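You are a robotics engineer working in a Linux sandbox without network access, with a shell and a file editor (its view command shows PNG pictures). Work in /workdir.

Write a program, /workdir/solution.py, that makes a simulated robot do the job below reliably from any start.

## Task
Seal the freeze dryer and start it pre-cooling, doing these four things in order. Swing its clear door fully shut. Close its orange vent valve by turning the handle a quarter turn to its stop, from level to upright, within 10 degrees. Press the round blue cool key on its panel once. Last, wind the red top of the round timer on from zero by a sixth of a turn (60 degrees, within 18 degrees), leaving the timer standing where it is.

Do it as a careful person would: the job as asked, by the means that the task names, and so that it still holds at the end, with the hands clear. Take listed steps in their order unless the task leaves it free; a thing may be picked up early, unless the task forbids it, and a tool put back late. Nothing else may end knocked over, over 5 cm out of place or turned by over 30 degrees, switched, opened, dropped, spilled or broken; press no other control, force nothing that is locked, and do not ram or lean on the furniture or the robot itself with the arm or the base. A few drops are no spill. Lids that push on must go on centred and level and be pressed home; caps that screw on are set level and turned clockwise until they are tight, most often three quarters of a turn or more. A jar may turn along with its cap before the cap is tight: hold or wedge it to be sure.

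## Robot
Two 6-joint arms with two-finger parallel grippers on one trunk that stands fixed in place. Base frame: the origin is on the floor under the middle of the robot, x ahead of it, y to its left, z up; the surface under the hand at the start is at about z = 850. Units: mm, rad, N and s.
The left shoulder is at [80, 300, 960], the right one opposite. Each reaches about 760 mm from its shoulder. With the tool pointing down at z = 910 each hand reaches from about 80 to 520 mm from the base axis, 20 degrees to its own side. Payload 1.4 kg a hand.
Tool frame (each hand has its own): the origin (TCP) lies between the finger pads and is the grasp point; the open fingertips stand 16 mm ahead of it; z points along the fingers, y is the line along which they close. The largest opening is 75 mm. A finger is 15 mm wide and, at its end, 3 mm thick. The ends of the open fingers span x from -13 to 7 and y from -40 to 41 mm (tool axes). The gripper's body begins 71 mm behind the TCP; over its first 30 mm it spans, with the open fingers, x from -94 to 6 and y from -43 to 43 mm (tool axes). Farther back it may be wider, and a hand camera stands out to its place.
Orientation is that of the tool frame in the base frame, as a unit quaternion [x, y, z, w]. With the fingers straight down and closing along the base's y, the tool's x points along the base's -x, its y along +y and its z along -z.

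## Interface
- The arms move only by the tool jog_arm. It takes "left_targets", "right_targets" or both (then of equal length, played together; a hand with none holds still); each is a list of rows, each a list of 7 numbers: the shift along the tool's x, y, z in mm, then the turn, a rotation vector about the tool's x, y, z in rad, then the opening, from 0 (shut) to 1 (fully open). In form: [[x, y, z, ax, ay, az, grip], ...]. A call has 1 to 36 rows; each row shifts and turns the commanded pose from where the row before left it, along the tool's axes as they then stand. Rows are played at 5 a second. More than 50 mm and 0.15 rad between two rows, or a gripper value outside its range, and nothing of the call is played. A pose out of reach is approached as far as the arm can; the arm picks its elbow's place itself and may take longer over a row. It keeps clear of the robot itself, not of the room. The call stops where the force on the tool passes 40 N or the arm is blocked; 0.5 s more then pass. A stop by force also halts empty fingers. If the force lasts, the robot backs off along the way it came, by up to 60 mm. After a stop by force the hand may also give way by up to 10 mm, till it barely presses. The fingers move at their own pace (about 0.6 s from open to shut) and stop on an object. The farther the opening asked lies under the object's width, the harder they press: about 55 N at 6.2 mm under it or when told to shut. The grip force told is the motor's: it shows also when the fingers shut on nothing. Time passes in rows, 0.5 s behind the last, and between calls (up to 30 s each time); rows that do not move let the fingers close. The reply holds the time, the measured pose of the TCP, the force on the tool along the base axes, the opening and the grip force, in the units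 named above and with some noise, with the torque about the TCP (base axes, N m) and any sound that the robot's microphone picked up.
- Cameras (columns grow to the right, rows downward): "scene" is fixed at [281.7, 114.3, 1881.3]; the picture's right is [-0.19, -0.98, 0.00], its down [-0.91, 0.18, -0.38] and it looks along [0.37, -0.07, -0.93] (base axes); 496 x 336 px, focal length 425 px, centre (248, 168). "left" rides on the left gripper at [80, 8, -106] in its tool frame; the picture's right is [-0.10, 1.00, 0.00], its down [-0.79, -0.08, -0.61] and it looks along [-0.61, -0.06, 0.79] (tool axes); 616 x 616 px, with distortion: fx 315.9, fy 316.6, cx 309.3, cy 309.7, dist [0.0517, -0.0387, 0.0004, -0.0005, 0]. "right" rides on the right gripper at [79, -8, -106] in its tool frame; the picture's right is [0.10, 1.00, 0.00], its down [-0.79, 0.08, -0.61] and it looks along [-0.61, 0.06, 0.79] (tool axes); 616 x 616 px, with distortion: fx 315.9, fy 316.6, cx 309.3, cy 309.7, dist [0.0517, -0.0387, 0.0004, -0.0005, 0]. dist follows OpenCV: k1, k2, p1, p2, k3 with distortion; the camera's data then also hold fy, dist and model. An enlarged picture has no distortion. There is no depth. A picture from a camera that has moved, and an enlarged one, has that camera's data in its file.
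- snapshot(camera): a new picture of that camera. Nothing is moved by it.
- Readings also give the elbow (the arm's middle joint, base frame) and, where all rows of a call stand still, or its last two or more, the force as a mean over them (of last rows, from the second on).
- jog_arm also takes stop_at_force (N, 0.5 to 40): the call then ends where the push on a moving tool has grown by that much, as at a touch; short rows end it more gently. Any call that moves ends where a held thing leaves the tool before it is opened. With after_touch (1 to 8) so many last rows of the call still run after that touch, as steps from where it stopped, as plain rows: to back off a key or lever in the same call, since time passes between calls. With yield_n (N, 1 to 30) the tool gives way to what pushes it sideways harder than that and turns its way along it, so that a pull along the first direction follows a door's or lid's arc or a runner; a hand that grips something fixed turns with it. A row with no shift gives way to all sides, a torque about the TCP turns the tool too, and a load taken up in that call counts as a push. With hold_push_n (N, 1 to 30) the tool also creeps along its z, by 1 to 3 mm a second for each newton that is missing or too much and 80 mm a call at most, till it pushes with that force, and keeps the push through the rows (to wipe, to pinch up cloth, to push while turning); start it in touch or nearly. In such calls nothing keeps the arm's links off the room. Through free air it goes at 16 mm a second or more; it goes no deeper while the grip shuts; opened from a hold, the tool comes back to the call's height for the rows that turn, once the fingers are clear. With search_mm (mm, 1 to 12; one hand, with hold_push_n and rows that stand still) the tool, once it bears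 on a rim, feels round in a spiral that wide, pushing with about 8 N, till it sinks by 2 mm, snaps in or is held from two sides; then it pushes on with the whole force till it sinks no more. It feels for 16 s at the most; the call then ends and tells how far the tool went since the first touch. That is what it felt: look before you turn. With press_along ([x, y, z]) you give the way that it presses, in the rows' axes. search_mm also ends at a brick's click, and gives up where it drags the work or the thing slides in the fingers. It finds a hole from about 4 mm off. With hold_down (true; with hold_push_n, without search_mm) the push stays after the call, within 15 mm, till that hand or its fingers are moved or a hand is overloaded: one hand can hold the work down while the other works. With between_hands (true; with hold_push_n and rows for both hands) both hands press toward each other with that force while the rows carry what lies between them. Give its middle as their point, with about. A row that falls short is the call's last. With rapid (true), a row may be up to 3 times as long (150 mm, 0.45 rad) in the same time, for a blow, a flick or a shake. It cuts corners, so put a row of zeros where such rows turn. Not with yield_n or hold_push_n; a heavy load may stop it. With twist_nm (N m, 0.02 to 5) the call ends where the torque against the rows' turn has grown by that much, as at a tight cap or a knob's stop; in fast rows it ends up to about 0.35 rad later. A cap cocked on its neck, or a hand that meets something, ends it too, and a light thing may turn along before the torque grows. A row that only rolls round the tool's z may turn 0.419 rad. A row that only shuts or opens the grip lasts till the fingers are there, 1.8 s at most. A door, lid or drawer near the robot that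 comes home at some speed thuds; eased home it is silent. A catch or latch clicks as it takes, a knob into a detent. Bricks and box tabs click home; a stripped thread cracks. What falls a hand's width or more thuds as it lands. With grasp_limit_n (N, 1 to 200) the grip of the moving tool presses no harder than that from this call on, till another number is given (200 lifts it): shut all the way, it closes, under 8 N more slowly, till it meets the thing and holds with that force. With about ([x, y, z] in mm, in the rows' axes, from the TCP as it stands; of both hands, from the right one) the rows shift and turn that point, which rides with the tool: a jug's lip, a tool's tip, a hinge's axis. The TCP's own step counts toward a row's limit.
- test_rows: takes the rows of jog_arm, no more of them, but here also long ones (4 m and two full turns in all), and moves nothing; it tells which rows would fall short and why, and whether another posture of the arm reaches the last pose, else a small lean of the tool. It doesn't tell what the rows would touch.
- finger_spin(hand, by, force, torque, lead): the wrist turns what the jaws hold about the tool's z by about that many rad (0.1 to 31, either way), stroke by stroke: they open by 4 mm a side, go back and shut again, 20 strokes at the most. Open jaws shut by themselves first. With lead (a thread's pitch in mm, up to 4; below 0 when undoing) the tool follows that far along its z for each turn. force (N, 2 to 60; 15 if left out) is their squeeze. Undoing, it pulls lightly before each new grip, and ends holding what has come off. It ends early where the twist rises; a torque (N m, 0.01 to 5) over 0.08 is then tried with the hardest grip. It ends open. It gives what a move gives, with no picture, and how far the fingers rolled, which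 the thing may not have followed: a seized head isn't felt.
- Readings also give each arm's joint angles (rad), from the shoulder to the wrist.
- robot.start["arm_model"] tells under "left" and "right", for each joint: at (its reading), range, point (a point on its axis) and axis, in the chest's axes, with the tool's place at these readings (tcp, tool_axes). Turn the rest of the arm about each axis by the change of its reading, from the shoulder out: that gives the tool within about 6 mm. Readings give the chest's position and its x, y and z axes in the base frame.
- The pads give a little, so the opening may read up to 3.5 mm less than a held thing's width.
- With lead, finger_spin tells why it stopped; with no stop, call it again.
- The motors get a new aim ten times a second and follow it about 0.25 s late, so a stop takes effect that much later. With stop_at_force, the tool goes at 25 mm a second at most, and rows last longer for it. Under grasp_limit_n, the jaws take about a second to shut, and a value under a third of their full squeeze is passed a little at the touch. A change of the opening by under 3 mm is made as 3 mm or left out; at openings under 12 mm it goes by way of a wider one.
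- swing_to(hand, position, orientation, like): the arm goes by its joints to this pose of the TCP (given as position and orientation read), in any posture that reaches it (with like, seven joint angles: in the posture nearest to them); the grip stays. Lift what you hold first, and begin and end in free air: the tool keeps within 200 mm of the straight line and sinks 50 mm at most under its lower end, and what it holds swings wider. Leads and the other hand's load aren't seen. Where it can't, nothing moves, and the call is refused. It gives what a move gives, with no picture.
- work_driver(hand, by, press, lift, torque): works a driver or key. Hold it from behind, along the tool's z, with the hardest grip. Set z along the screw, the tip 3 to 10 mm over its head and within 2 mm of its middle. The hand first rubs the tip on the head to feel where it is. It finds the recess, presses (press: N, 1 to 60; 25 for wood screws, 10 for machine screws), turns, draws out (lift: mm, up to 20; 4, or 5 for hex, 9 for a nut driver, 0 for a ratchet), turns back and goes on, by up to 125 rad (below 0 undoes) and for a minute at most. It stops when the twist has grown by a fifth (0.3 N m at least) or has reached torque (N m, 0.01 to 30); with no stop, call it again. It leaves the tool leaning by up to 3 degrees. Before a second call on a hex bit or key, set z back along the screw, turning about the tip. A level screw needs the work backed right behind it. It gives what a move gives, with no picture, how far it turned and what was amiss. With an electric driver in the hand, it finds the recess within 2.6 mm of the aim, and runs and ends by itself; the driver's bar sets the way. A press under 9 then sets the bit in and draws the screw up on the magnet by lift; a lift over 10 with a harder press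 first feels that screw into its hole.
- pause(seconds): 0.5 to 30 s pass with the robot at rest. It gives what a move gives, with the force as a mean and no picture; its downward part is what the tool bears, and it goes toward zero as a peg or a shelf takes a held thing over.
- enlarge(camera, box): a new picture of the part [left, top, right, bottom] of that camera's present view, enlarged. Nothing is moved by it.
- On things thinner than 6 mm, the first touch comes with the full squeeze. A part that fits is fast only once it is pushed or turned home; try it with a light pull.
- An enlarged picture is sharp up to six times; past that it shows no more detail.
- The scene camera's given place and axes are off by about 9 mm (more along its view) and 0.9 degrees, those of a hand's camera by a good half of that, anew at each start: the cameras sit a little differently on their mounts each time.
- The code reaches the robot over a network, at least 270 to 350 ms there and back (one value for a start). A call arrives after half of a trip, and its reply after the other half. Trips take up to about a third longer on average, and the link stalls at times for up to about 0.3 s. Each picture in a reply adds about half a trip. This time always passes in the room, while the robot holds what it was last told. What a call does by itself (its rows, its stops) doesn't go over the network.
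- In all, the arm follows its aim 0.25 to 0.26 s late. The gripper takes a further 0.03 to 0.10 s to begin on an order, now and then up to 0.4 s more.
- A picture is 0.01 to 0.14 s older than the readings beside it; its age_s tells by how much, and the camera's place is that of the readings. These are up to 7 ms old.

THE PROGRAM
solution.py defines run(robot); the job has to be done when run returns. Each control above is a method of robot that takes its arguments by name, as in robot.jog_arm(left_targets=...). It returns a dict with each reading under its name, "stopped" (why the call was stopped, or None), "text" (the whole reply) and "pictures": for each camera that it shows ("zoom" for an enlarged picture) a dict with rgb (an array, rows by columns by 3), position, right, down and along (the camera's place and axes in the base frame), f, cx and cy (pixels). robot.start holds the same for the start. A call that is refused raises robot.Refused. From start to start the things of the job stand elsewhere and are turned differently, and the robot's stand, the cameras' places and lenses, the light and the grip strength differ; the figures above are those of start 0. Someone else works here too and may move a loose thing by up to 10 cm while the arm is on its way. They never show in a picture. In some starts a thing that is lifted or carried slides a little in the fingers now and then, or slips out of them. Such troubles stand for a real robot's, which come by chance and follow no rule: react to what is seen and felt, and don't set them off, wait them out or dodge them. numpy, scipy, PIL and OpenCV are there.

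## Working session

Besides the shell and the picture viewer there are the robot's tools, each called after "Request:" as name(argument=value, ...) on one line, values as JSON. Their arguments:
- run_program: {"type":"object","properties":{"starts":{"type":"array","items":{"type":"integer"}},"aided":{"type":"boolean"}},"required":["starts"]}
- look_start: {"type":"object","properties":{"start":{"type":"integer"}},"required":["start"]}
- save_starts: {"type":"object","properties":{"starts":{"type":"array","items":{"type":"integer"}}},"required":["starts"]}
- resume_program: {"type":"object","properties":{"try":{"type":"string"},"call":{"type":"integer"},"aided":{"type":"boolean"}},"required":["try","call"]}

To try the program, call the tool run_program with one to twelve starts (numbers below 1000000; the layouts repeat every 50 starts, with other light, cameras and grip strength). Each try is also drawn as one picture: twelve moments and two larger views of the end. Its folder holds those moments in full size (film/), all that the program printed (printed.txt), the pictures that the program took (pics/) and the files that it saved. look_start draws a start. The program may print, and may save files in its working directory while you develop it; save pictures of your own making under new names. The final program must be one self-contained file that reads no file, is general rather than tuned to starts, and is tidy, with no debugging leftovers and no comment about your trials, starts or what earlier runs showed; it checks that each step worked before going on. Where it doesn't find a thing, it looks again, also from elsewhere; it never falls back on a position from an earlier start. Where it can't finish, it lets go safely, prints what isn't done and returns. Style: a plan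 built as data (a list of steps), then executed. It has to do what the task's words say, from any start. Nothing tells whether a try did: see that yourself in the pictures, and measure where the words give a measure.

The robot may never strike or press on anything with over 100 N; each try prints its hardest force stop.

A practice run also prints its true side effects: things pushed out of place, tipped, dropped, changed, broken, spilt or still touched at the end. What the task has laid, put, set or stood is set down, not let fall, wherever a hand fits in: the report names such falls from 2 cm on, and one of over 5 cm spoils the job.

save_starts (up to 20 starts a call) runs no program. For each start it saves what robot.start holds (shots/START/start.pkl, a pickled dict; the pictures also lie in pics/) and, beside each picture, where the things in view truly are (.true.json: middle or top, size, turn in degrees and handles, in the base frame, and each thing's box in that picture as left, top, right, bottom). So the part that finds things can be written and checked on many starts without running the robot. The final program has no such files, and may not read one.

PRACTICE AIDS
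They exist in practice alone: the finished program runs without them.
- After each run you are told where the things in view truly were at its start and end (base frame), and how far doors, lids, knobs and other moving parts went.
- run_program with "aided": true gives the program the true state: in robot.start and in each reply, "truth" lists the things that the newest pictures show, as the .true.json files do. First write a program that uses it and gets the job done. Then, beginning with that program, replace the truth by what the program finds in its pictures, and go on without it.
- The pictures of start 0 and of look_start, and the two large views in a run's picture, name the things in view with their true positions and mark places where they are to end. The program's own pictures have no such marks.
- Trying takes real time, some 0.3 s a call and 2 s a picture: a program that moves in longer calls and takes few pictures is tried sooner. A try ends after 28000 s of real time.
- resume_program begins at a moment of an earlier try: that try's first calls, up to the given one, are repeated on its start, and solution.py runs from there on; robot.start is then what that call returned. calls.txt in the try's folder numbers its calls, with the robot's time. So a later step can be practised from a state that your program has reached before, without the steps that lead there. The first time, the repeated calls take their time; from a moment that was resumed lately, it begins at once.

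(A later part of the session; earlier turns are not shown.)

```bash
cd /workdir && wc -l src/*.py && cat src/a_geometry.py src/f_arm.py
```

```text
  186 src/a_geometry.py
   72 src/b_camera.py
   72 src/c_hand_shape.py
  181 src/d_dryer.py
   78 src/d_timer.py
   60 src/e_room.py
  288 src/f_arm.py
  129 src/g_planning.py
  319 src/h_job.py
 1385 total
"""Seal the freeze dryer, start it pre-cooling and wind the timer.

Each arm is first calibrated against the dryer's panel with its own camera. All
planning is then done in true places, and turned into motor poses at the end.
Lengths are in mm; angles are in degrees unless a name says otherwise.
"""
from collections import namedtuple
from itertools import product

import cv2
import numpy as np
from scipy.ndimage import map_coordinates
from scipy.optimize import least_squares
from scipy.spatial.transform import Rotation

X, Y, Z = np.eye(3)

STANDOFF = 75.0         # from where a hand closes in on a thing
VALVE_STANDOFF = 45.0
TIGHT = 3.0             # less clearance than this means a touch
VALVE_SQUEEZE = 14      # N
VALVE_OVERTURN = 6      # how far the hand turns on past upright, to take up the play
VALVE_TOLERANCE = 5
TIMER_SQUEEZE = 28      # N
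WIND_PRESS = 10.0       # N downward, which keeps the timer's foot from turning along
WIND_AIM = 62.0         # a sixth of a turn, and a little for what runs down meanwhile
WIND_TOLERANCE = 7
FOOT_SLIP = 3.0         # by how much the timer's foot turns along in a stroke, where that cannot be seen
RUN_DOWN = 0.1          # degrees a second: the timer makes one turn an hour


class Unfinished(Exception):
    """A step cannot be carried out."""


# ---------------------------------------------------------------- geometry

def unit(v):
    return v / np.linalg.norm(v, axis=-1, keepdims=True)


def spin(axis, rad):
    """Rotation matrix about a unit axis, or a stack of them for an array of angles."""
    k = np.array([[0, -axis[2], axis[1]], [axis[2], 0, -axis[0]], [-axis[1], axis[0], 0]])
    rad = np.asarray(rad, float)[..., None, None]
    return np.eye(3) + np.sin(rad) * k + (1 - np.cos(rad)) * (k @ k)


def turn(axis, degrees):
    return spin(axis, np.radians(degrees))


def exp_rot(vector):
    return Rotation.from_rotvec(vector).as_matrix()


def log_rot(matrix):
    return Rotation.from_matrix(matrix).as_rotvec()


def frame(rotation=np.eye(3), position=(0, 0, 0)):
    """Homogeneous pose, or a stack of them."""
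    shape = np.broadcast_shapes(np.shape(rotation)[:-2], np.shape(position)[:-1])
    pose = np.zeros(shape + (4, 4))
    pose[..., :3, :3], pose[..., :3, 3], pose[..., 3, 3] = rotation, position, 1
    return pose


def inverse(pose):
    return np.linalg.inv(pose)


def place(pose, points):
    """Points of a frame, in the frame that the pose is given in."""
    return np.asarray(points, float) @ pose[:3, :3].T + pose[:3, 3]


def shifted(pose, offset):
    return frame(position=offset) @ pose


def backed(pose, distance):
    """The pose drawn back along its own z."""
    return pose @ frame(position=-np.asarray(distance, float)[..., None] * Z)


def attitude(yaw, pitch, roll=0):
    """Tool axes: heading to the left, dip under level, and roll from camera-below."""
    return turn(Z, yaw) @ turn(Y, np.add(pitch, 90)) @ turn(Z, roll)


def angle_about(axis, a, b):
    """Angle in rad about an axis that takes direction a to direction b."""
    return np.arctan2(np.cross(a, b) @ axis, (a * b).sum(-1) - (a @ axis) * (b @ axis))


def wrapped(degrees, period=360):
    return (degrees + period / 2) % period - period / 2


def ring(radius, height, angles=range(0, 360, 5)):
    """Points on a level circle about the z axis."""
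    return turn(Z, angles) @ (radius, 0, height)


def box_corners(low, high):
    return np.array(list(product(*zip(low, high))), float)


def between(a, b, step_mm, step_rad):
    """Poses along the straight way from a to b, without a."""
    shift, rotation = b[:3, 3] - a[:3, 3], log_rot(a[:3, :3].T @ b[:3, :3])
    count = int(max(1, np.ceil(np.linalg.norm(shift) / step_mm), np.ceil(np.linalg.norm(rotation) / step_rad)))
    share = np.arange(1, count + 1)[:, None] / count
    return frame(a[:3, :3] @ exp_rot(share * rotation), a[:3, 3] + share * shift)


def eased(rows):
    """Shares of a way after each row, for a way of so many rows at full speed that starts and ends softly."""
    ramp = int(np.clip(2 + rows / 2, 2, 8))
    ticks = np.arange(int(np.ceil(rows)) + ramp) + 0.5
    speed = np.sin(np.pi / 2 * np.minimum(np.minimum(ticks, ticks[::-1]) / ramp, 1)) ** 2
    return np.cumsum(speed) / speed.sum()


class Kinematics:
    """One arm: a swivel, three parallel pitch joints, a wrist yaw and a roll."""

    JOINTS = [0, 1, 3, 4, 5, 6]

    def __init__(self, start, side):
        model = start["arm_model"][side]
        chest = frame(np.transpose(start["chest axes"]), start["chest position"])
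        self.at = np.array(model["at"])[self.JOINTS]
        self.low, self.high = np.array(model["range"])[self.JOINTS].T
        self.points = place(chest, model["point"])[self.JOINTS]
        self.axes = unit(np.array(model["axis"])[self.JOINTS]) @ chest[:3, :3].T
        self.tool = chest @ frame(exp_rot(log_rot(np.transpose(model["tool_axes"]))), model["tcp"])
        along = (self.points[4] - self.points[5]) @ self.axes[5]
        self.wrist = self.points[5] + along * self.axes[5]

    def links(self, q):
        """The motion of each link from the model's own posture."""
        motion, links = np.eye(4), []
        for j, (point, axis) in enumerate(zip(self.points, self.axes)):
            rotation = spin(axis, q[..., j] - self.at[j])
            motion = motion @ frame(rotation, point - rotation @ point)
            links.append(motion)
        return links

    def forward(self, q):
        return self.links(q)[-1] @ self.tool

    def torques(self, q, force):
        """Joint torques (N m) that make the tool push with a force."""
        links = self.links(q)
        tool = place(links[-1], self.tool[:3, 3])
        return np.array([link[:3, :3] @ axis @ np.cross(tool - place(link, point), force)
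                         for link, point, axis in zip(links, self.points, self.axes)]) / 1000

    def solve(self, pose):
        """Joint angles, elbow up, for a pose or a stack of poses; NaN out of reach."""
        base, shoulder, elbow, pitch = self.points[:4]
        up, normal, _, _, yaw_axis, roll_axis = self.axes
        motion = pose @ inverse(self.tool)
        wrist = motion[..., :3, :3] @ self.wrist + motion[..., :3, 3]
        swivel = angle_about(up, self.wrist - base, wrist - base)
        undo = spin(up, -swivel)
        rest = undo @ motion[..., :3, :3]
        wrist = base + np.einsum("...ij,...j->...i", undo, wrist - base)
        pointing = rest @ roll_axis
        sense = np.sign(normal @ np.cross(yaw_axis, roll_axis))
        yaw = sense * (np.arcsin(np.clip(pointing @ normal, -1, 1)) - np.arcsin(roll_axis @ normal))
        dip = angle_about(normal, spin(yaw_axis, yaw) @ roll_axis, pointing)
        unrolled = spin(normal, dip) @ spin(yaw_axis, yaw)
        roll = angle_about(roll_axis, yaw_axis, np.swapaxes(unrolled, -1, -2) @ rest @ yaw_axis)
        span = wrist - spin(normal, dip) @ (self.wrist - pitch) - shoulder
        upper, fore = elbow - shoulder, pitch - elbow
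        with np.errstate(invalid="ignore"):
            bend = np.arccos(((span ** 2).sum(-1) - upper @ upper - fore @ fore)
                             / (2 * np.linalg.norm(upper) * np.linalg.norm(fore)))
        bend = bend - angle_about(normal, upper, fore)
        lift = angle_about(normal, upper + spin(normal, bend) @ fore, span)
        q = self.at + np.stack([swivel, lift, bend, dip - lift - bend, yaw, roll], -1)
        middle = (self.low + self.high) / 2
        return middle + wrapped(q - middle, 2 * np.pi)


# ---------------------------------------------------------------- an arm

LAGS = np.array([[4, 17, 6.5, 9, 6, 6.5],                       # rad by which friction holds a joint off its aim
                 [-4, -11, -7, -6.5, -5, -6]]) / 1000           # when it moves backward, and forward
LAG_TRAVEL = np.array([12, 3, 6, 12, 12, 15]) / 1000            # rad of travel over which that lag builds up
STIFFNESS = np.array([80, 80, 80, 20, 10, 10.0])                # N m / rad
ROW_RAD = np.array([0.05, 0.045, 0.06, 0.08, 0.08, 0.11])       # a joint's greatest step in a row
ROW_MM = 26.0
MOST_ROWS = 36
LEAST_BEND = 0.42       # rad: a straighter elbow swings and sticks
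FULL_STRETCH = 0.33     # rad: the straightest elbow that the arm allows
OFFSET_SPREAD = np.array([0.6, 0.8, 1.0, 4, 2.5, 3])            # how far a joint may be off its reading


class Arm:
    """One arm, moved by true poses of its tool in the dryer's frame."""

    def __init__(self, robot, side, room):
        self.robot, self.side, self.room = robot, side, room
        self.kinematics = Kinematics(robot.start, side)
        self.reply = robot.start
        self.aim = self.read_pose()
        self.adrift = False         # whether a stop has left the commanded pose unsure
        self.grip = min(1.0, self.gap / FULL_GAP)
        self.lags = LAGS.copy()
        picture = Picture(robot.start["pictures"][side])
        self.read_mount = inverse(self.kinematics.tool) @ picture.read
        self.found_mount = true_mount(picture, self.read_mount)
        self.offsets = np.zeros(6)
        self.dryer = frame(position=(TABLE_HEIGHT - TABLE) * Z)     # as the joints reach it; over the base until seen
        self.sightings = []

    # readings

    @property
    def gap(self):
        return self.reply[self.side + "_finger_gap"]

    @property
    def force(self):
        """The force on the tool, along the dryer's axes."""
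        return np.array(self.reply[self.side + "_ft_force"]) @ self.dryer[:3, :3]

    @property
    def heard_click(self):
        return any("heard" in line and "click" in line for line in self.reply["text"].splitlines())

    def read_pose(self):
        rotation = Rotation.from_quat(self.reply[self.side + "_orientation"]).as_matrix()
        return frame(rotation, self.reply[self.side + "_position"])

    def motor_joints(self, read_pose):
        q = self.kinematics.solve(read_pose)
        return q if np.isfinite(q).all() else np.array(self.reply[self.side + "_joint angles"])[Kinematics.JOINTS]

    @property
    def joints(self):
        return self.motor_joints(self.read_pose())

    @property
    def pose(self):
        return self.pose_at(self.joints)

    def miss(self, pose):
        return np.linalg.norm(self.pose[:3, 3] - pose[:3, 3])

    # calibration

    @property
    def mount(self):
        return self.read_mount if self.found_mount is None else self.found_mount

    @property
    def shoulder(self):
        return place(inverse(self.dryer), self.kinematics.points[0])

    def base_shift(self, offsets):
        """How far the model with these offsets is out at the starting posture, where the readings are true."""
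        return (self.kinematics.forward(self.kinematics.at + offsets) - self.kinematics.tool)[:3, 3]

    @property
    def true_dryer(self):
        return shifted(self.dryer, -self.base_shift(self.offsets))

    def heading(self, point):
        """The direction from the shoulder to a point."""
        return np.degrees(angle_about(Z, X, point - self.shoulder))

    def pose_at(self, q):
        return inverse(self.dryer) @ self.kinematics.forward(q + self.offsets)

    def joints_for(self, pose, least_bend=LEAST_BEND):
        """Motor angles for a true pose or a stack of them; NaN where the arm cannot stand well."""
        q = self.kinematics.solve(self.dryer @ pose) - self.offsets
        low, high = self.kinematics.low + 0.04, self.kinematics.high - 0.04
        usable = ((q > low) & (q < high)).all(-1) & (q[..., 2] > least_bend)
        return np.where(usable[..., None], q, np.nan)

    def snapshot(self):
        """A view taken at rest, placed by the calibration as it stands."""
        self.reply = self.robot.pause(seconds=1.0)
        picture = Picture(self.robot.snapshot(camera=self.side)["pictures"][self.side])
        if self.found_mount is None and self.gap > FULL_GAP - 1:
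            self.found_mount = true_mount(picture, self.read_mount)
        camera = self.pose_at(self.motor_joints(picture.read @ inverse(self.read_mount))) @ self.mount
        return View(picture, camera, hand_mask(picture, self.mount, self.gap))

    def look(self):
        """A view placed by the dryer's face, on which the arm is calibrated too; None if the face does not show."""
        picture, camera, hidden = self.snapshot()
        face = face_outline(door_open=min(self.room.door_angles, default=90) > 20)
        sighting = sight_dryer(picture, hidden, face, camera, bool(self.sightings))
        if sighting is None:
            return None
        self.sightings.append((self.motor_joints(picture.read @ inverse(self.read_mount)), sighting))
        self.calibrate()
        return View(picture, sighting.camera, hidden)

    def calibrate(self):
        """Fit the joints' offsets and the dryer's place to all sightings, trusting the newest most."""
        joints = np.array([q for q, _ in self.sightings])
        cameras = np.array([sighting.camera for _, sighting in self.sightings])
        weights = np.array([sighting.weight for _, sighting in self.sightings])
        weights[:-1] *= 0.6

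        def dryer(x):
            return frame(turn(Z, x[9]), x[6:9])

        def misfit(x):
            expected = inverse(dryer(x)) @ self.kinematics.forward(joints + np.radians(x[:6])) @ self.mount
            table = x[8] + TABLE - self.base_shift(np.radians(x[:6]))[2]
            return np.r_[np.einsum("nij,nj->ni", weights, pose_gap(expected, cameras)).ravel(),
                         x[:6] / OFFSET_SPREAD, (table - TABLE_HEIGHT) / 3]

        seen = self.kinematics.forward(joints[-1] + self.offsets) @ self.mount @ inverse(cameras[-1])
        begin = np.r_[np.degrees(self.offsets), seen[:3, 3], np.degrees(np.arctan2(seen[1, 0], seen[0, 0]))]
        x = least_squares(misfit, least_squares(misfit, begin).x, loss="soft_l1", f_scale=2).x
        self.offsets, self.dryer = np.radians(x[:6]), dryer(x)

    # clearance

    def clearance(self, q, gap, ignore=()):
        """Least distance from hand and forearm to the room, for each set of motor angles; -inf for NaN."""
        usable = np.isfinite(q).all(-1)
        result = np.full(usable.shape, -np.inf)
        links = [inverse(self.dryer) @ link for link in self.kinematics.links(q[usable] + self.offsets)]
        elbow, pitch, yaw = self.kinematics.points[2:5]
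        parts = [(links[5] @ self.kinematics.tool, hand_balls(gap)),
                 (links[3], np.array([[*(yaw + 20 * unit(yaw - self.kinematics.wrist)), 44], [*pitch, 40]])),
                 (links[2], np.c_[np.linspace(elbow, pitch, 6), np.full(6, 50)])]
        least = [(self.room.distance(np.einsum("nij,kj->nki", pose[:, :3, :3], balls[:, :3]) + pose[:, None, :3, 3],
                                     ignore) - balls[:, 3]).min(-1) for pose, balls in parts]
        result[usable] = np.min(least, 0)
        return result

    # motion

    def play(self, poses, **options):
        """Send motor poses as the rows of one call."""
        poses = np.concatenate([[self.aim], poses])
        rows = [[*map(float, step[:3, 3]), *map(float, log_rot(step[:3, :3])), float(self.grip)]
                for step in inverse(poses[:-1]) @ poses[1:]]
        self.reply = self.robot.jog_arm(**{self.side + "_targets": rows}, **options)
        self.aim = poses[-1]
        if self.reply["stopped"] or any(words in self.reply["text"] for words in ("out of reach", "a touch")):
            self.aim, self.adrift = self.read_pose(), True
        if self.reply["stopped"]:
            raise Unfinished(f"the {self.side} arm was stopped: {self.reply['stopped']}")

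    def anchor(self):
        """In free air: command the arm to where it stands, if its commanded pose is unsure."""
        if self.adrift:
            pose = self.read_pose()
            self.reply = self.robot.swing_to(hand=self.side, position=pose[:3, 3].tolist(),
                                             orientation=Rotation.from_matrix(pose[:3, :3]).as_quat().tolist(),
                                             like=list(self.reply[self.side + "_joint angles"]))
            self.aim, self.adrift = pose, False

    def lead(self, path):
        """For motor angles to be passed one after the other, aims that keep ahead of the joints' friction."""
        here, aims = self.joints, []
        lag = np.clip(here - self.motor_joints(self.aim), -0.04, 0.04)
        for q in path:
            full = self.lags[(q > here).astype(int), np.arange(6)]
            lag = full + (lag - full) * np.exp(-np.abs(q - here) / LAG_TRAVEL)
            aims.append(q - lag)
            here = q
        return np.array(aims)

    def follow(self, path, pace=1.0, touching=False):
        """Go through motor angles with soft starts and ends; True if a click was heard."""
        if not np.isfinite(path).all():
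            raise Unfinished(f"a pose is out of the {self.side} arm's reach")
        path = np.vstack([self.joints, path])
        places = self.kinematics.forward(path)[:, :3, 3]
        rows = np.maximum((np.abs(np.diff(path, axis=0)) / ROW_RAD).max(1),
                          np.linalg.norm(np.diff(places, axis=0), axis=1) / ROW_MM) / pace
        clock = np.r_[0, np.cumsum(rows + 1e-6)]
        cuts = np.linspace(0, clock[-1], int(np.ceil(clock[-1] / (MOST_ROWS - 9))) + 1)
        clicked = False
        for begin, end in zip(cuts, cuts[1:]):
            times = begin + (end - begin) * eased(end - begin)
            q = np.transpose([np.interp(times, clock, column) for column in path.T])
            aims = self.lead(q)
            self.play(self.kinematics.forward(aims))
            clicked |= self.heard_click
        if not touching and not self.adrift:
            way = (path[-1] > path[-2]).astype(int), np.arange(6)
            built_up = np.abs(q[-1] - aims[-1] - self.lags[way]) < 0.001
            self.lags[way] += 0.5 * built_up * np.clip(self.joints - q[-1], -0.006, 0.006)
        return clicked

    def glide(self, pose, pace=1.0, touching=False):
        """Go straight to a pose."""
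        way = self.joints_for(between(self.pose, pose, 8, 0.06))
        return self.follow(np.vstack([way[:-1][np.isfinite(way[:-1]).all(1)], way[-1]]), pace, touching)

    def settle(self, pose, tolerance):
        """Go slowly to a nearby pose and creep on until within the tolerance; returns the distance left."""
        self.glide(pose, 0.4)
        for _ in range(4):
            if not tolerance < self.miss(pose) < 12:
                break
            self.glide(pose, 0.4, touching=True)
        return self.miss(pose)

    def bear(self, q, forces):
        """Go through motor angles, one set a row, while the soft joints press on what is held with these forces."""
        if not np.isfinite(q).all():
            raise Unfinished(f"a pose is out of the {self.side} arm's reach")
        aims = [at + self.kinematics.torques(at, self.dryer[:3, :3] @ force) / STIFFNESS for at, force in zip(q, forces)]
        self.play(self.kinematics.forward(np.array(aims)))

    def poke(self, pose, force):
        """Push steadily toward a pose, up to a force or the end of the arm's reach, and draw back in the same call."""
        way = self.joints_for(between(self.pose, pose, 0.1, 0.01), FULL_STRETCH)
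        way = way[np.isfinite(way).all(1)]
        if not len(way):
            raise Unfinished(f"a pose is out of the {self.side} arm's reach")
        back = self.joints_for(shifted(self.pose_at(way[-1]), np.outer((1, 3, 6, 9, 12, 14), -X)), FULL_STRETCH)
        steps = np.cumsum(np.minimum(np.arange(1, MOST_ROWS - len(back) + 1), 4))
        path = np.vstack([way[(len(way) - 1) * steps // steps[-1]], back])
        self.play(self.kinematics.forward(self.lead(path)), stop_at_force=force, after_touch=len(back))

    def set_gap(self, gap, squeeze=200):
        self.grip = float(np.clip(gap / FULL_GAP, 0, 1))
        if abs(gap - self.gap) > 1:
            self.play([self.aim], grasp_limit_n=squeeze)

    def back_off(self, distance):
        """Draw the tool back along its axis, or as nearly so as the arm reaches."""
        for drift in (0, 0.3, 0.6, 1):
            goal = shifted(backed(self.pose, distance), drift * distance * ring(-1, 0, self.heading(self.pose[:3, 3])))
            if np.isfinite(self.joints_for(goal)).all():
                break
        self.glide(goal, 0.5)
        self.anchor()

    def travel(self, pose, margin=20.0):
        """Go to a pose through free air, by a higher way if the direct one passes too near something."""
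        self.anchor()
        start, goal = self.joints, self.joints_for(pose)
        if not np.isfinite(goal).all():
            raise Unfinished(f"a pose is out of the {self.side} arm's reach")

        def detours(q):
            poses = [shifted(self.pose_at(q), (-back, 0, up))
                     for back, up in ((20, 50), (70, 30), (0, 100), (70, 100), (150, 80), (60, 170))]
            return [[]] + [[via] for via in self.joints_for(np.array(poses)) if np.isfinite(via).all()]

        ends = self.clearance(np.array([start, goal]), self.gap)
        best = None
        for first, last in sorted(product(detours(start), detours(goal)), key=lambda pair: sum(map(len, pair))):
            stops = [start, *first, *last, goal]
            way = np.vstack([np.linspace(a, b, int(np.abs(b - a).max() / 0.03) + 2) for a, b in zip(stops, stops[1:])])
            places = self.pose_at(way)[:, :3, 3]
            wanted = np.minimum(margin, np.min([end + 0.2 * np.linalg.norm(places - at, axis=1) - 2
                                                for end, at in zip(ends, places[[0, -1]])], 0))
            spare = (self.clearance(way, self.gap) - wanted).min()
            if best is None or spare > best[0]:
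                best = spare, way
            if spare >= 0:
                break
        if best[0] < -margin / 2:
            raise Unfinished(f"there is no free way for the {self.side} arm")
        self.follow(best[1][1:])
```

```bash
cd /workdir && cat src/g_planning.py
```

```text
# ---------------------------------------------------------------- choosing how to do each step

def door_touch(angle):
    """The pose in which the shut fingertips touch the outside of the door."""
    return door_frame(angle) @ backed(frame(attitude(np.divide(angle, 2), 5), (-DOOR_HALF[0], -165, 20)), TIP_AHEAD)


class ValveHold(namedtuple("ValveHold", "yaw pitch roll along")):
    """A hold on the valve's bar, in its middle or some way along its rising half.

    The roll on the level bar is 0 or -180 for a hold on its ends, and 90 or -90 for one on its faces.
    """

    @property
    def width(self):
        return 2 * BAR_HALF[1 if self.roll % 180 == 0 else 2]

    @property
    def gap(self):
        return self.width + 17

    def pose(self, angle):
        """The tool's pose with the bar at an angle: the fingers square to it, both tips well over its front edge."""
        upright = attitude(self.yaw, self.pitch)
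        sideways = turn(X, self.roll + np.asarray(angle)) @ Z @ upright
        roll = np.degrees(np.arctan2(sideways[..., 1], sideways[..., 0]))
        rotation = upright @ turn(Z, wrapped(roll - self.roll - angle, 180) + self.roll + angle)
        past_axis = (4 + self.width / 2 * np.abs(rotation[..., 0, 1])) / upright[0, 2]
        point = VALVE + turn(X, angle) @ (-6, self.along, 0)
        return backed(frame(rotation, point), TIP_AHEAD - past_axis) @ frame(position=2 * X)


Stroke = namedtuple("Stroke", "clearance hold end")


def valve_stroke(arm, angle):
    """The first of the strokes that bring the bar upright at the least risk; None if the valve is out of reach."""
    marks = np.linspace(angle, 90 + VALVE_OVERTURN, max(2, round((90 - angle) / 15) + 1))
    grips = (-180, 0), (-90, 0), (-90, 13), (0, 0), (90, 0)
    holds = [ValveHold(yaw, pitch, *grip) for yaw, pitch, grip in product(range(-20, 47, 6), range(4, 33, 2), grips)]
    rooms, risks = [], []
    for hold in holds:
        q = arm.joints_for(backed(hold.pose(marks), np.array([[0], [20], [VALVE_STANDOFF]])))
        rooms.append(arm.clearance(q, hold.gap, ("valve", "cabinet")).min(0))
        off_cabinet, slack = arm.clearance(q[0], hold.gap, ("valve", "timer")), np.nan_to_num(q[0, :, 2] - LEAST_BEND)
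        risks.append(1 + 30 * np.exp(-rooms[-1] / 4.5) + 5 * np.exp(-off_cabinet / 3) + 3 * np.exp(-slack / 0.12)
                     + (np.hypot(hold.yaw, hold.pitch) / 40) ** 2 + hold.along / 20)
    rooms, risks = np.array(rooms), np.array(risks)
    if arm.room.timer is not None:
        rooms = np.minimum(rooms, timer_distance(bar_corners(marks), arm.room.timer).min(1) + TIGHT)
    plans = {len(marks) - 1: (0, Stroke(np.inf, None, None))}       # the risk and the best way on from each mark
    for first in reversed(range(len(marks) - 1)):
        options = []
        for last in range(first + 1, len(marks)):
            best = np.argmin(risks[:, first:last + 1].max(1))
            clearance = min(rooms[best, first:last + 1].min(), plans[last][1].clearance)
            options.append((risks[best, first:last + 1].max() + plans[last][0], Stroke(clearance, holds[best], marks[last])))
        plans[first] = min(options, key=lambda option: option[0])
    risk, stroke = plans[0]
    return stroke if np.isfinite(risk) else None


def timer_nudge(arm, angle):
    """The least shift of the timer that leaves room to turn the valve."""
    timer, options = arm.room.timer, []
    for offset in np.vstack([ring(distance, 0, (90, 180, 270)) for distance in (18, 30)]):
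        arm.room.timer = timer + offset
        options.append((min(valve_stroke(arm, angle).clearance, 12) - np.linalg.norm(offset) / 5, tuple(offset)))
    arm.room.timer = timer
    return np.array(max(options)[1])


KeyTouch = namedtuple("KeyTouch", "arm gap pose")


def key_touch(arms):
    """The squarest way to touch the cool key with reach to spare: by the shut tips or, for more reach, by one open tip."""
    yaw, pitch, roll, aside = np.array(list(product(range(-45, 46, 3), range(-27, 0, 3), (0, -90, 90), (4, 8)))).T
    rotations, depths, options = attitude(yaw, pitch, roll), np.r_[-4:9:0.5, 9:20:2], []
    for arm, gap in product(arms, (0, FULL_GAP)):
        corners = np.vstack(finger_section(TIP_AHEAD, gap)) @ np.swapaxes(rotations, 1, 2)
        foremost = corners[np.arange(len(corners)), np.argmax(corners[..., 0], 1)]
        poses = frame(rotations, KEY + np.outer(aside, unit(arm.shoulder * (0, 1, 1))) - foremost)
        q = arm.joints_for(shifted(poses, depths[:, None, None] * X), FULL_STRETCH)
        reach = np.where(np.isfinite(q).all(-1), depths[:, None], -np.inf).max(0)
        merits = (4 * np.minimum(reach, 9) + reach / 2 - np.hypot(yaw, pitch) / 5 - aside - 4 * (gap > 0)
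                  - 2 * (roll != 0) + 3 * (arm.side == "right"))
        options += [(merit, KeyTouch(arm, gap, pose)) for merit, pose in zip(merits, poses) if np.isfinite(merit)]
    for _, touch in sorted(options, key=lambda option: -option[0]):
        q = touch.arm.joints_for(shifted(touch.pose, np.outer((4, 20, 40, STANDOFF), -X)), FULL_STRETCH)
        if touch.arm.clearance(q, touch.gap, ("cabinet",)).min() > 15:
            return touch
    raise Unfinished("the cool key is out of reach")


def timer_hold(timer, heading, pitch):
    """The pose in which the fingers hold the timer's top by its widest part, well above the foot."""
    corner = timer + ring(9 - pitch / 6, TIMER_SEAM + 6.5, heading)
    return frame(attitude(heading, pitch), corner) @ frame(position=(-FINGER_EDGE, 0, -TIP_AHEAD))


Winding = namedtuple("Winding", "clearance arm pitch heading sweep")


def winding_stroke(arms, timer, angle):
    """The best first stroke for turning the timer's top clockwise by an angle; None if it is out of reach."""
    options = []
    pitches, counts = (80, 70, 60, 52, 45, 39, 34, 30, 27, 24), range(1, max(2, 1 + int(abs(angle) / 20)))
    for arm, pitch, aside, strokes in product(arms, pitches, range(-30, 31, 10), counts):
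        headings = arm.heading(timer) + aside + np.linspace(0.5, -0.5, 3) * angle / strokes
        q = arm.joints_for(backed(timer_hold(timer, headings, pitch), np.array([[0], [30], [STANDOFF]])))
        if np.isfinite(q).all():
            clearance = arm.clearance(q, FULL_GAP, ("timer",)).min()
            merit = (min(clearance, 15) + min(clearance, 40) / 3 + 30 * min(q[..., 2].min(), 0.8) + pitch / 10
                     - abs(aside) / 10 - 4 * strokes)
            options.append((merit, len(options), Winding(clearance, arm, pitch, headings[0], angle / strokes)))
    return max(options)[2] if options else None


def timer_lookout(arm, timer):
    """A pose well above the timer from which the hand's camera sees it, or None."""
    for back, pitch in product((130, 190), (60, 50, 40, 30)):
        pose = backed(frame(attitude(arm.heading(timer), pitch), timer + (TIMER_HEIGHT + 20) * Z), back)
        q = arm.joints_for(pose[None])
        if arm.clearance(q, FULL_GAP)[0] > 30 and q[0, 2] > LEAST_BEND + 0.2:
            return pose
    return None
```

```bash
cd /workdir && cat src/h_job.py
```

```text
# ---------------------------------------------------------------- the job

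class Job:
    """The steps, their checks and what is known so far."""

    def __init__(self, robot):
        self.robot, self.room = robot, Room()
        self.arms = self.left, self.right = [Arm(robot, side, self.room) for side in ("left", "right")]
        self.overhead_timer = None      # the timer's place as the scene camera last saw it, in the base frame
        self.door = self.valve = None
        self.door_latched = self.timer_measured = self.timer_nudged = False
        self.pokes = 0
        self.wound_until = 0.0          # the time at which the timer will be back at zero

    @property
    def time(self):
        return max(arm.reply["time"] for arm in self.arms)

    @property
    def wound(self):
        return max(self.wound_until - self.time, 0) * RUN_DOWN

    @wound.setter
    def wound(self, angle):
        self.wound_until = self.time + angle / RUN_DOWN

    # looking

    @staticmethod
    def lookout(arm, inward, height):
        """A pose close to the body, heading inward by an angle, with the camera facing ahead."""
        side = 1 if arm.side == "left" else -1
        return frame(attitude(-side * inward, 22), arm.shoulder * (1, 1, 0) + (350, -side * 70, height))

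    def find_dryer(self, arm):
        if not arm.sightings and arm.pose[2, 3] < TABLE + 100:
            arm.glide(shifted(arm.pose, 70 * Z))
        for inward, height in ((32, 20), (15, 50), (50, 50), (0, 0), (32, 90)):
            arm.follow(arm.joints_for(self.lookout(arm, inward, height))[None])
            view = arm.look()
            if view:
                return view
        raise Unfinished("the dryer is nowhere to be seen")

    def parking(self, arm):
        return shifted(self.lookout(arm, 10, 20), (-30, 90 if arm.side == "left" else -90, 0))

    def park(self, arm):
        arm.set_gap(FULL_GAP)
        arm.travel(self.parking(arm))

    def read_panel(self, measure):
        """A measure of the dryer's face, taken by the right hand from one place after another until it succeeds."""
        self.right.set_gap(FULL_GAP)
        for position, yaw, pitch in (((-170, -110, -20), 15, 25), ((-200, -110, 25), 22, 20), ((-150, -140, -10), 30, 15)):
            self.right.travel(frame(attitude(yaw, pitch), position))
            view = self.right.look()
            result = view and measure(view)
            if result is not None:
                return result
        raise Unfinished("the dryer's panel cannot be read")

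    def glance_at_timer(self):
        """Keep track of the timer with the scene camera; True if it has been moved."""
        picture = Picture(self.robot.snapshot(camera="scene")["pictures"]["scene"])
        seen = spot_timer(View(picture, picture.read, np.zeros_like(picture.light)), TABLE_HEIGHT)
        if seen is None:
            return False
        rim = CAP_PROFILE[1][1]
        seen = picture.on_plane(picture.project([seen + rim * Z], picture.read), picture.read, 2, TABLE_HEIGHT + rim)[0]
        if self.overhead_timer is None:
            self.overhead_timer = seen
        if self.room.timer is None:
            self.room.timer = place(inverse(self.right.true_dryer), seen) * (1, 1, 0) + TABLE * Z
        shift = (seen - self.overhead_timer) @ self.right.dryer[:3, :3]
        if np.linalg.norm(shift) < 12:
            return False
        self.overhead_timer, self.room.timer, self.timer_measured = seen, self.room.timer + shift, False
        return True

    def see_timer(self, arm):
        """The view from where the arm stands, if it shows the timer, whose place is then noted."""
        view = arm.snapshot()
        timer = spot_timer(view, TABLE)
        if timer is None and self.room.timer is not None:
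            timer = fit_timer(view, self.room.timer)
        self.timer_measured = timer is not None
        if timer is None:
            return None
        if self.room.timer is not None and np.linalg.norm(timer - self.room.timer) > 8:
            self.overhead_timer = None
        self.room.timer = timer
        return view

    def find_timer(self, arms):
        """Measure the timer's place with a hand's camera, searching the table if it is not where it was thought."""
        self.glance_at_timer()
        if self.timer_measured:
            return
        places = [] if self.room.timer is None else [self.room.timer]
        places += [np.array([x, y, TABLE]) for x, y in product((-120, -300), (-60, -260, 140))]
        for where in places:
            arm = min(arms, key=lambda arm: np.linalg.norm(where - arm.shoulder))
            pose = timer_lookout(arm, where)
            if pose is not None:
                self.use(arm)
                arm.travel(pose)
                if self.see_timer(arm):
                    return
        raise Unfinished("the timer is nowhere to be seen")

    def use(self, arm):
        """Open this hand and bring the other one out of its way."""
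        other = self.left if arm is self.right else self.right
        if other.miss(self.parking(other)) > 150:
            self.park(other)
        arm.set_gap(FULL_GAP)

    # the steps

    def survey(self):
        views = [self.find_dryer(arm) for arm in self.arms]
        self.door = max(door_angle(views, least=10), 42)
        self.room.door_angles = [self.door - 15, self.door, self.door + 8]
        self.glance_at_timer()

    def surveyed(self):
        return self.door is not None

    def shut_door(self):
        arm, begin = self.left, self.door + 14
        self.use(arm)
        arm.travel(backed(door_touch(begin), 40))
        arm.set_gap(0)
        self.room.door_angles = list(np.linspace(0, self.door, 5))
        try:
            self.door_latched = arm.follow(arm.joints_for(door_touch(np.linspace(begin, 8, 12))), 0.45, touching=True)
            for angle in np.arange(6.0, -4, -2):
                if self.door_latched and angle < 2 or arm.force[0] < -30:
                    break
                self.door_latched |= arm.glide(door_touch(angle), 0.3, touching=True)
        finally:
            arm.back_off(80)

    def door_is_shut(self):
        self.park(self.left)
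        self.right.travel(frame(attitude(35, 22), (-260, -140, 0)))
        view = self.right.look()
        if view:
            self.door = door_angle([view])
        self.room.door_angles = [self.door]
        return self.door <= 3

    def turn_valve(self):
        arm = self.right
        self.use(arm)
        if self.valve is None:
            self.valve = self.read_panel(valve_angle)
        self.glance_at_timer()
        if self.room.timer is None or np.linalg.norm(self.room.timer - VALVE) < 380:
            self.find_timer([arm])
        stroke = valve_stroke(arm, self.valve)
        if stroke is None:
            raise Unfinished("the valve is out of reach")
        clearance, hold, end = stroke
        if clearance < TIGHT and self.room.timer is not None and not self.timer_nudged:
            return self.nudge_timer(timer_nudge(arm, self.valve))
        pose = hold.pose(self.valve)
        arm.set_gap(hold.gap)
        arm.travel(backed(pose, VALVE_STANDOFF))
        arm.look()
        if self.glance_at_timer():
            raise Unfinished("the timer was moved")
        try:
            arm.settle(backed(pose, 22), 2.5)
            if arm.settle(pose, 2.5) > 8:
                raise Unfinished("the fingers did not get round the valve")
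            arm.set_gap(0, VALVE_SQUEEZE)
            if not hold.width - 4 < arm.gap < hold.width + 16:
                raise Unfinished("the fingers missed the valve")
            arm.follow(arm.joints_for(hold.pose(np.linspace(self.valve, end, 12))), 0.5, touching=True)
        finally:
            self.valve = None
            arm.set_gap(hold.gap)
            arm.back_off(VALVE_STANDOFF)

    def valve_is_closed(self):
        self.valve = self.read_panel(valve_angle)
        return self.valve >= 90 - VALVE_TOLERANCE

    def press_key(self):
        """One firm press: the key switches over anew each time that it is touched."""
        if self.pokes and self.is_cooling():
            return
        arm, gap, pose = key_touch(self.arms)
        self.use(arm)
        arm.set_gap(gap)
        for distance, move in ((STANDOFF, arm.travel), (35, arm.glide)):
            move(shifted(pose, -distance * X))
            arm.look()
        try:
            if arm.settle(shifted(pose, -12 * X), 2.5) > 6:
                raise Unfinished("the finger did not get to the key")
            self.pokes += 1
            arm.poke(shifted(pose, (KEY_TRAVEL + 1 + 3 * self.pokes) * X), 15 + 5 * self.pokes)
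        finally:
            arm.back_off(STANDOFF - 12)

    def is_cooling(self):
        self.use(self.right)
        return self.read_panel(display_width) > 0.6

    def reach_for_timer(self, angle):
        """Bring a hand in front of the timer, set for turning its top by an angle."""
        winding = winding_stroke(self.arms, self.room.timer, angle)
        if winding is None or winding.clearance < TIGHT:
            raise Unfinished("the timer is out of reach")
        self.use(winding.arm)
        winding.arm.travel(backed(timer_hold(self.room.timer, winding.heading, winding.pitch), STANDOFF))
        return winding

    def nudge_timer(self, offset):
        _, arm, pitch, heading, _ = self.reach_for_timer(0)
        try:
            self.grasp_timer(arm, heading, pitch)
            self.timer_nudged = True
            arm.settle(shifted(arm.pose, offset), 4)
            self.room.timer, self.overhead_timer, self.timer_measured = self.room.timer + offset, None, False
        finally:
            arm.set_gap(FULL_GAP)
            arm.back_off(STANDOFF)

    def wind_timer(self):
        self.find_timer(self.arms)
        _, arm, pitch, heading, sweep = self.reach_for_timer(WIND_AIM + FOOT_SLIP - self.wound)
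        try:
            view = self.grasp_timer(arm, heading, pitch)
            timer = self.room.timer
            before, mark = scale_marks(view, timer), index_mark(view, timer)
            drift = arm.pose[:3, 3] - timer_hold(timer, heading, pitch)[:3, 3]
            q = arm.joints_for(shifted(timer_hold(timer, heading - sweep * eased(abs(sweep) / 3.5), pitch), drift))
            ramp = -WIND_PRESS * eased(5)[:, None] * Z
            arm.bear([arm.joints] * len(ramp), ramp)
            held = arm.pose
            arm.bear(q, [ramp[-1]] * len(q))
            turned = np.degrees(angle_about(Z, arm.pose[:3, 1], held[:3, 1]))
            self.wound += turned - FOOT_SLIP
            arm.bear([q[-1]] * len(ramp), ramp[-1] - 0.85 * ramp)
        finally:
            arm.set_gap(FULL_GAP)
            arm.back_off(40)
        view = self.see_timer(arm)
        if view:
            seen, mark_now = top_turn(before, scale_marks(view, self.room.timer), turned), index_mark(view, self.room.timer)
            self.wound += 0 if seen is None else seen - turned
            self.wound += 0 if mark is None or mark_now is None else FOOT_SLIP - wrapped(mark - mark_now)
        arm.back_off(STANDOFF - 40)

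    def grasp_timer(self, arm, heading, pitch):
        """Close in on the timer by sight and take it by its top; returns the last view before the fingers reach it."""
        for distance, allowance in ((STANDOFF, 40), (40, 12)):
            expected = self.room.timer
            arm.glide(backed(timer_hold(expected, heading, pitch), distance), 0.5)
            view = self.see_timer(arm)
            if view is None or np.linalg.norm(self.room.timer - expected) > allowance:
                raise Unfinished("the timer was moved")
        if arm.settle(timer_hold(self.room.timer, heading, pitch), 1.5) > 5:
            raise Unfinished("the fingers did not get round the timer")
        arm.set_gap(0, TIMER_SQUEEZE)
        if abs(arm.gap - 2 * TIMER_RADIUS) > 4:
            raise Unfinished("the fingers missed the timer")
        return view

    def timer_is_wound(self):
        return abs(self.wound - WIND_AIM) <= WIND_TOLERANCE

    def stand_clear(self):
        for arm in self.arms:
            try:
                if arm.sightings:
                    self.park(arm)
            except (Unfinished, self.robot.Refused) as trouble:
                print(f"The {arm.side} arm stays where it is: {trouble}")


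Step = namedtuple("Step", "name act check tries")

PLAN = [
    Step("find the dryer", Job.survey, Job.surveyed, 2),
    Step("shut the door", Job.shut_door, Job.door_is_shut, 3),
    Step("close the vent valve", Job.turn_valve, Job.valve_is_closed, 8),
    Step("press the cool key", Job.press_key, Job.is_cooling, 3),
    Step("wind the timer", Job.wind_timer, Job.timer_is_wound, 8),
]


def carry_out(job, step):
    """Work at a step until its check holds; False if it never does."""
    for _ in range(step.tries):
        try:
            step.act(job)
            if step.check(job):
                return True
        except (Unfinished, job.robot.Refused) as trouble:
            print(f"{step.name}: {trouble}")
    return False


def run(robot):
    job = Job(robot)
    for index, step in enumerate(PLAN):
        if not carry_out(job, step):
            print("Not done:", ", ".join(step.name for step in PLAN[index:]))
            break
    else:
        print(f"All done; the timer is wound by {job.wound:.0f} degrees.")
    job.stand_clear()
```

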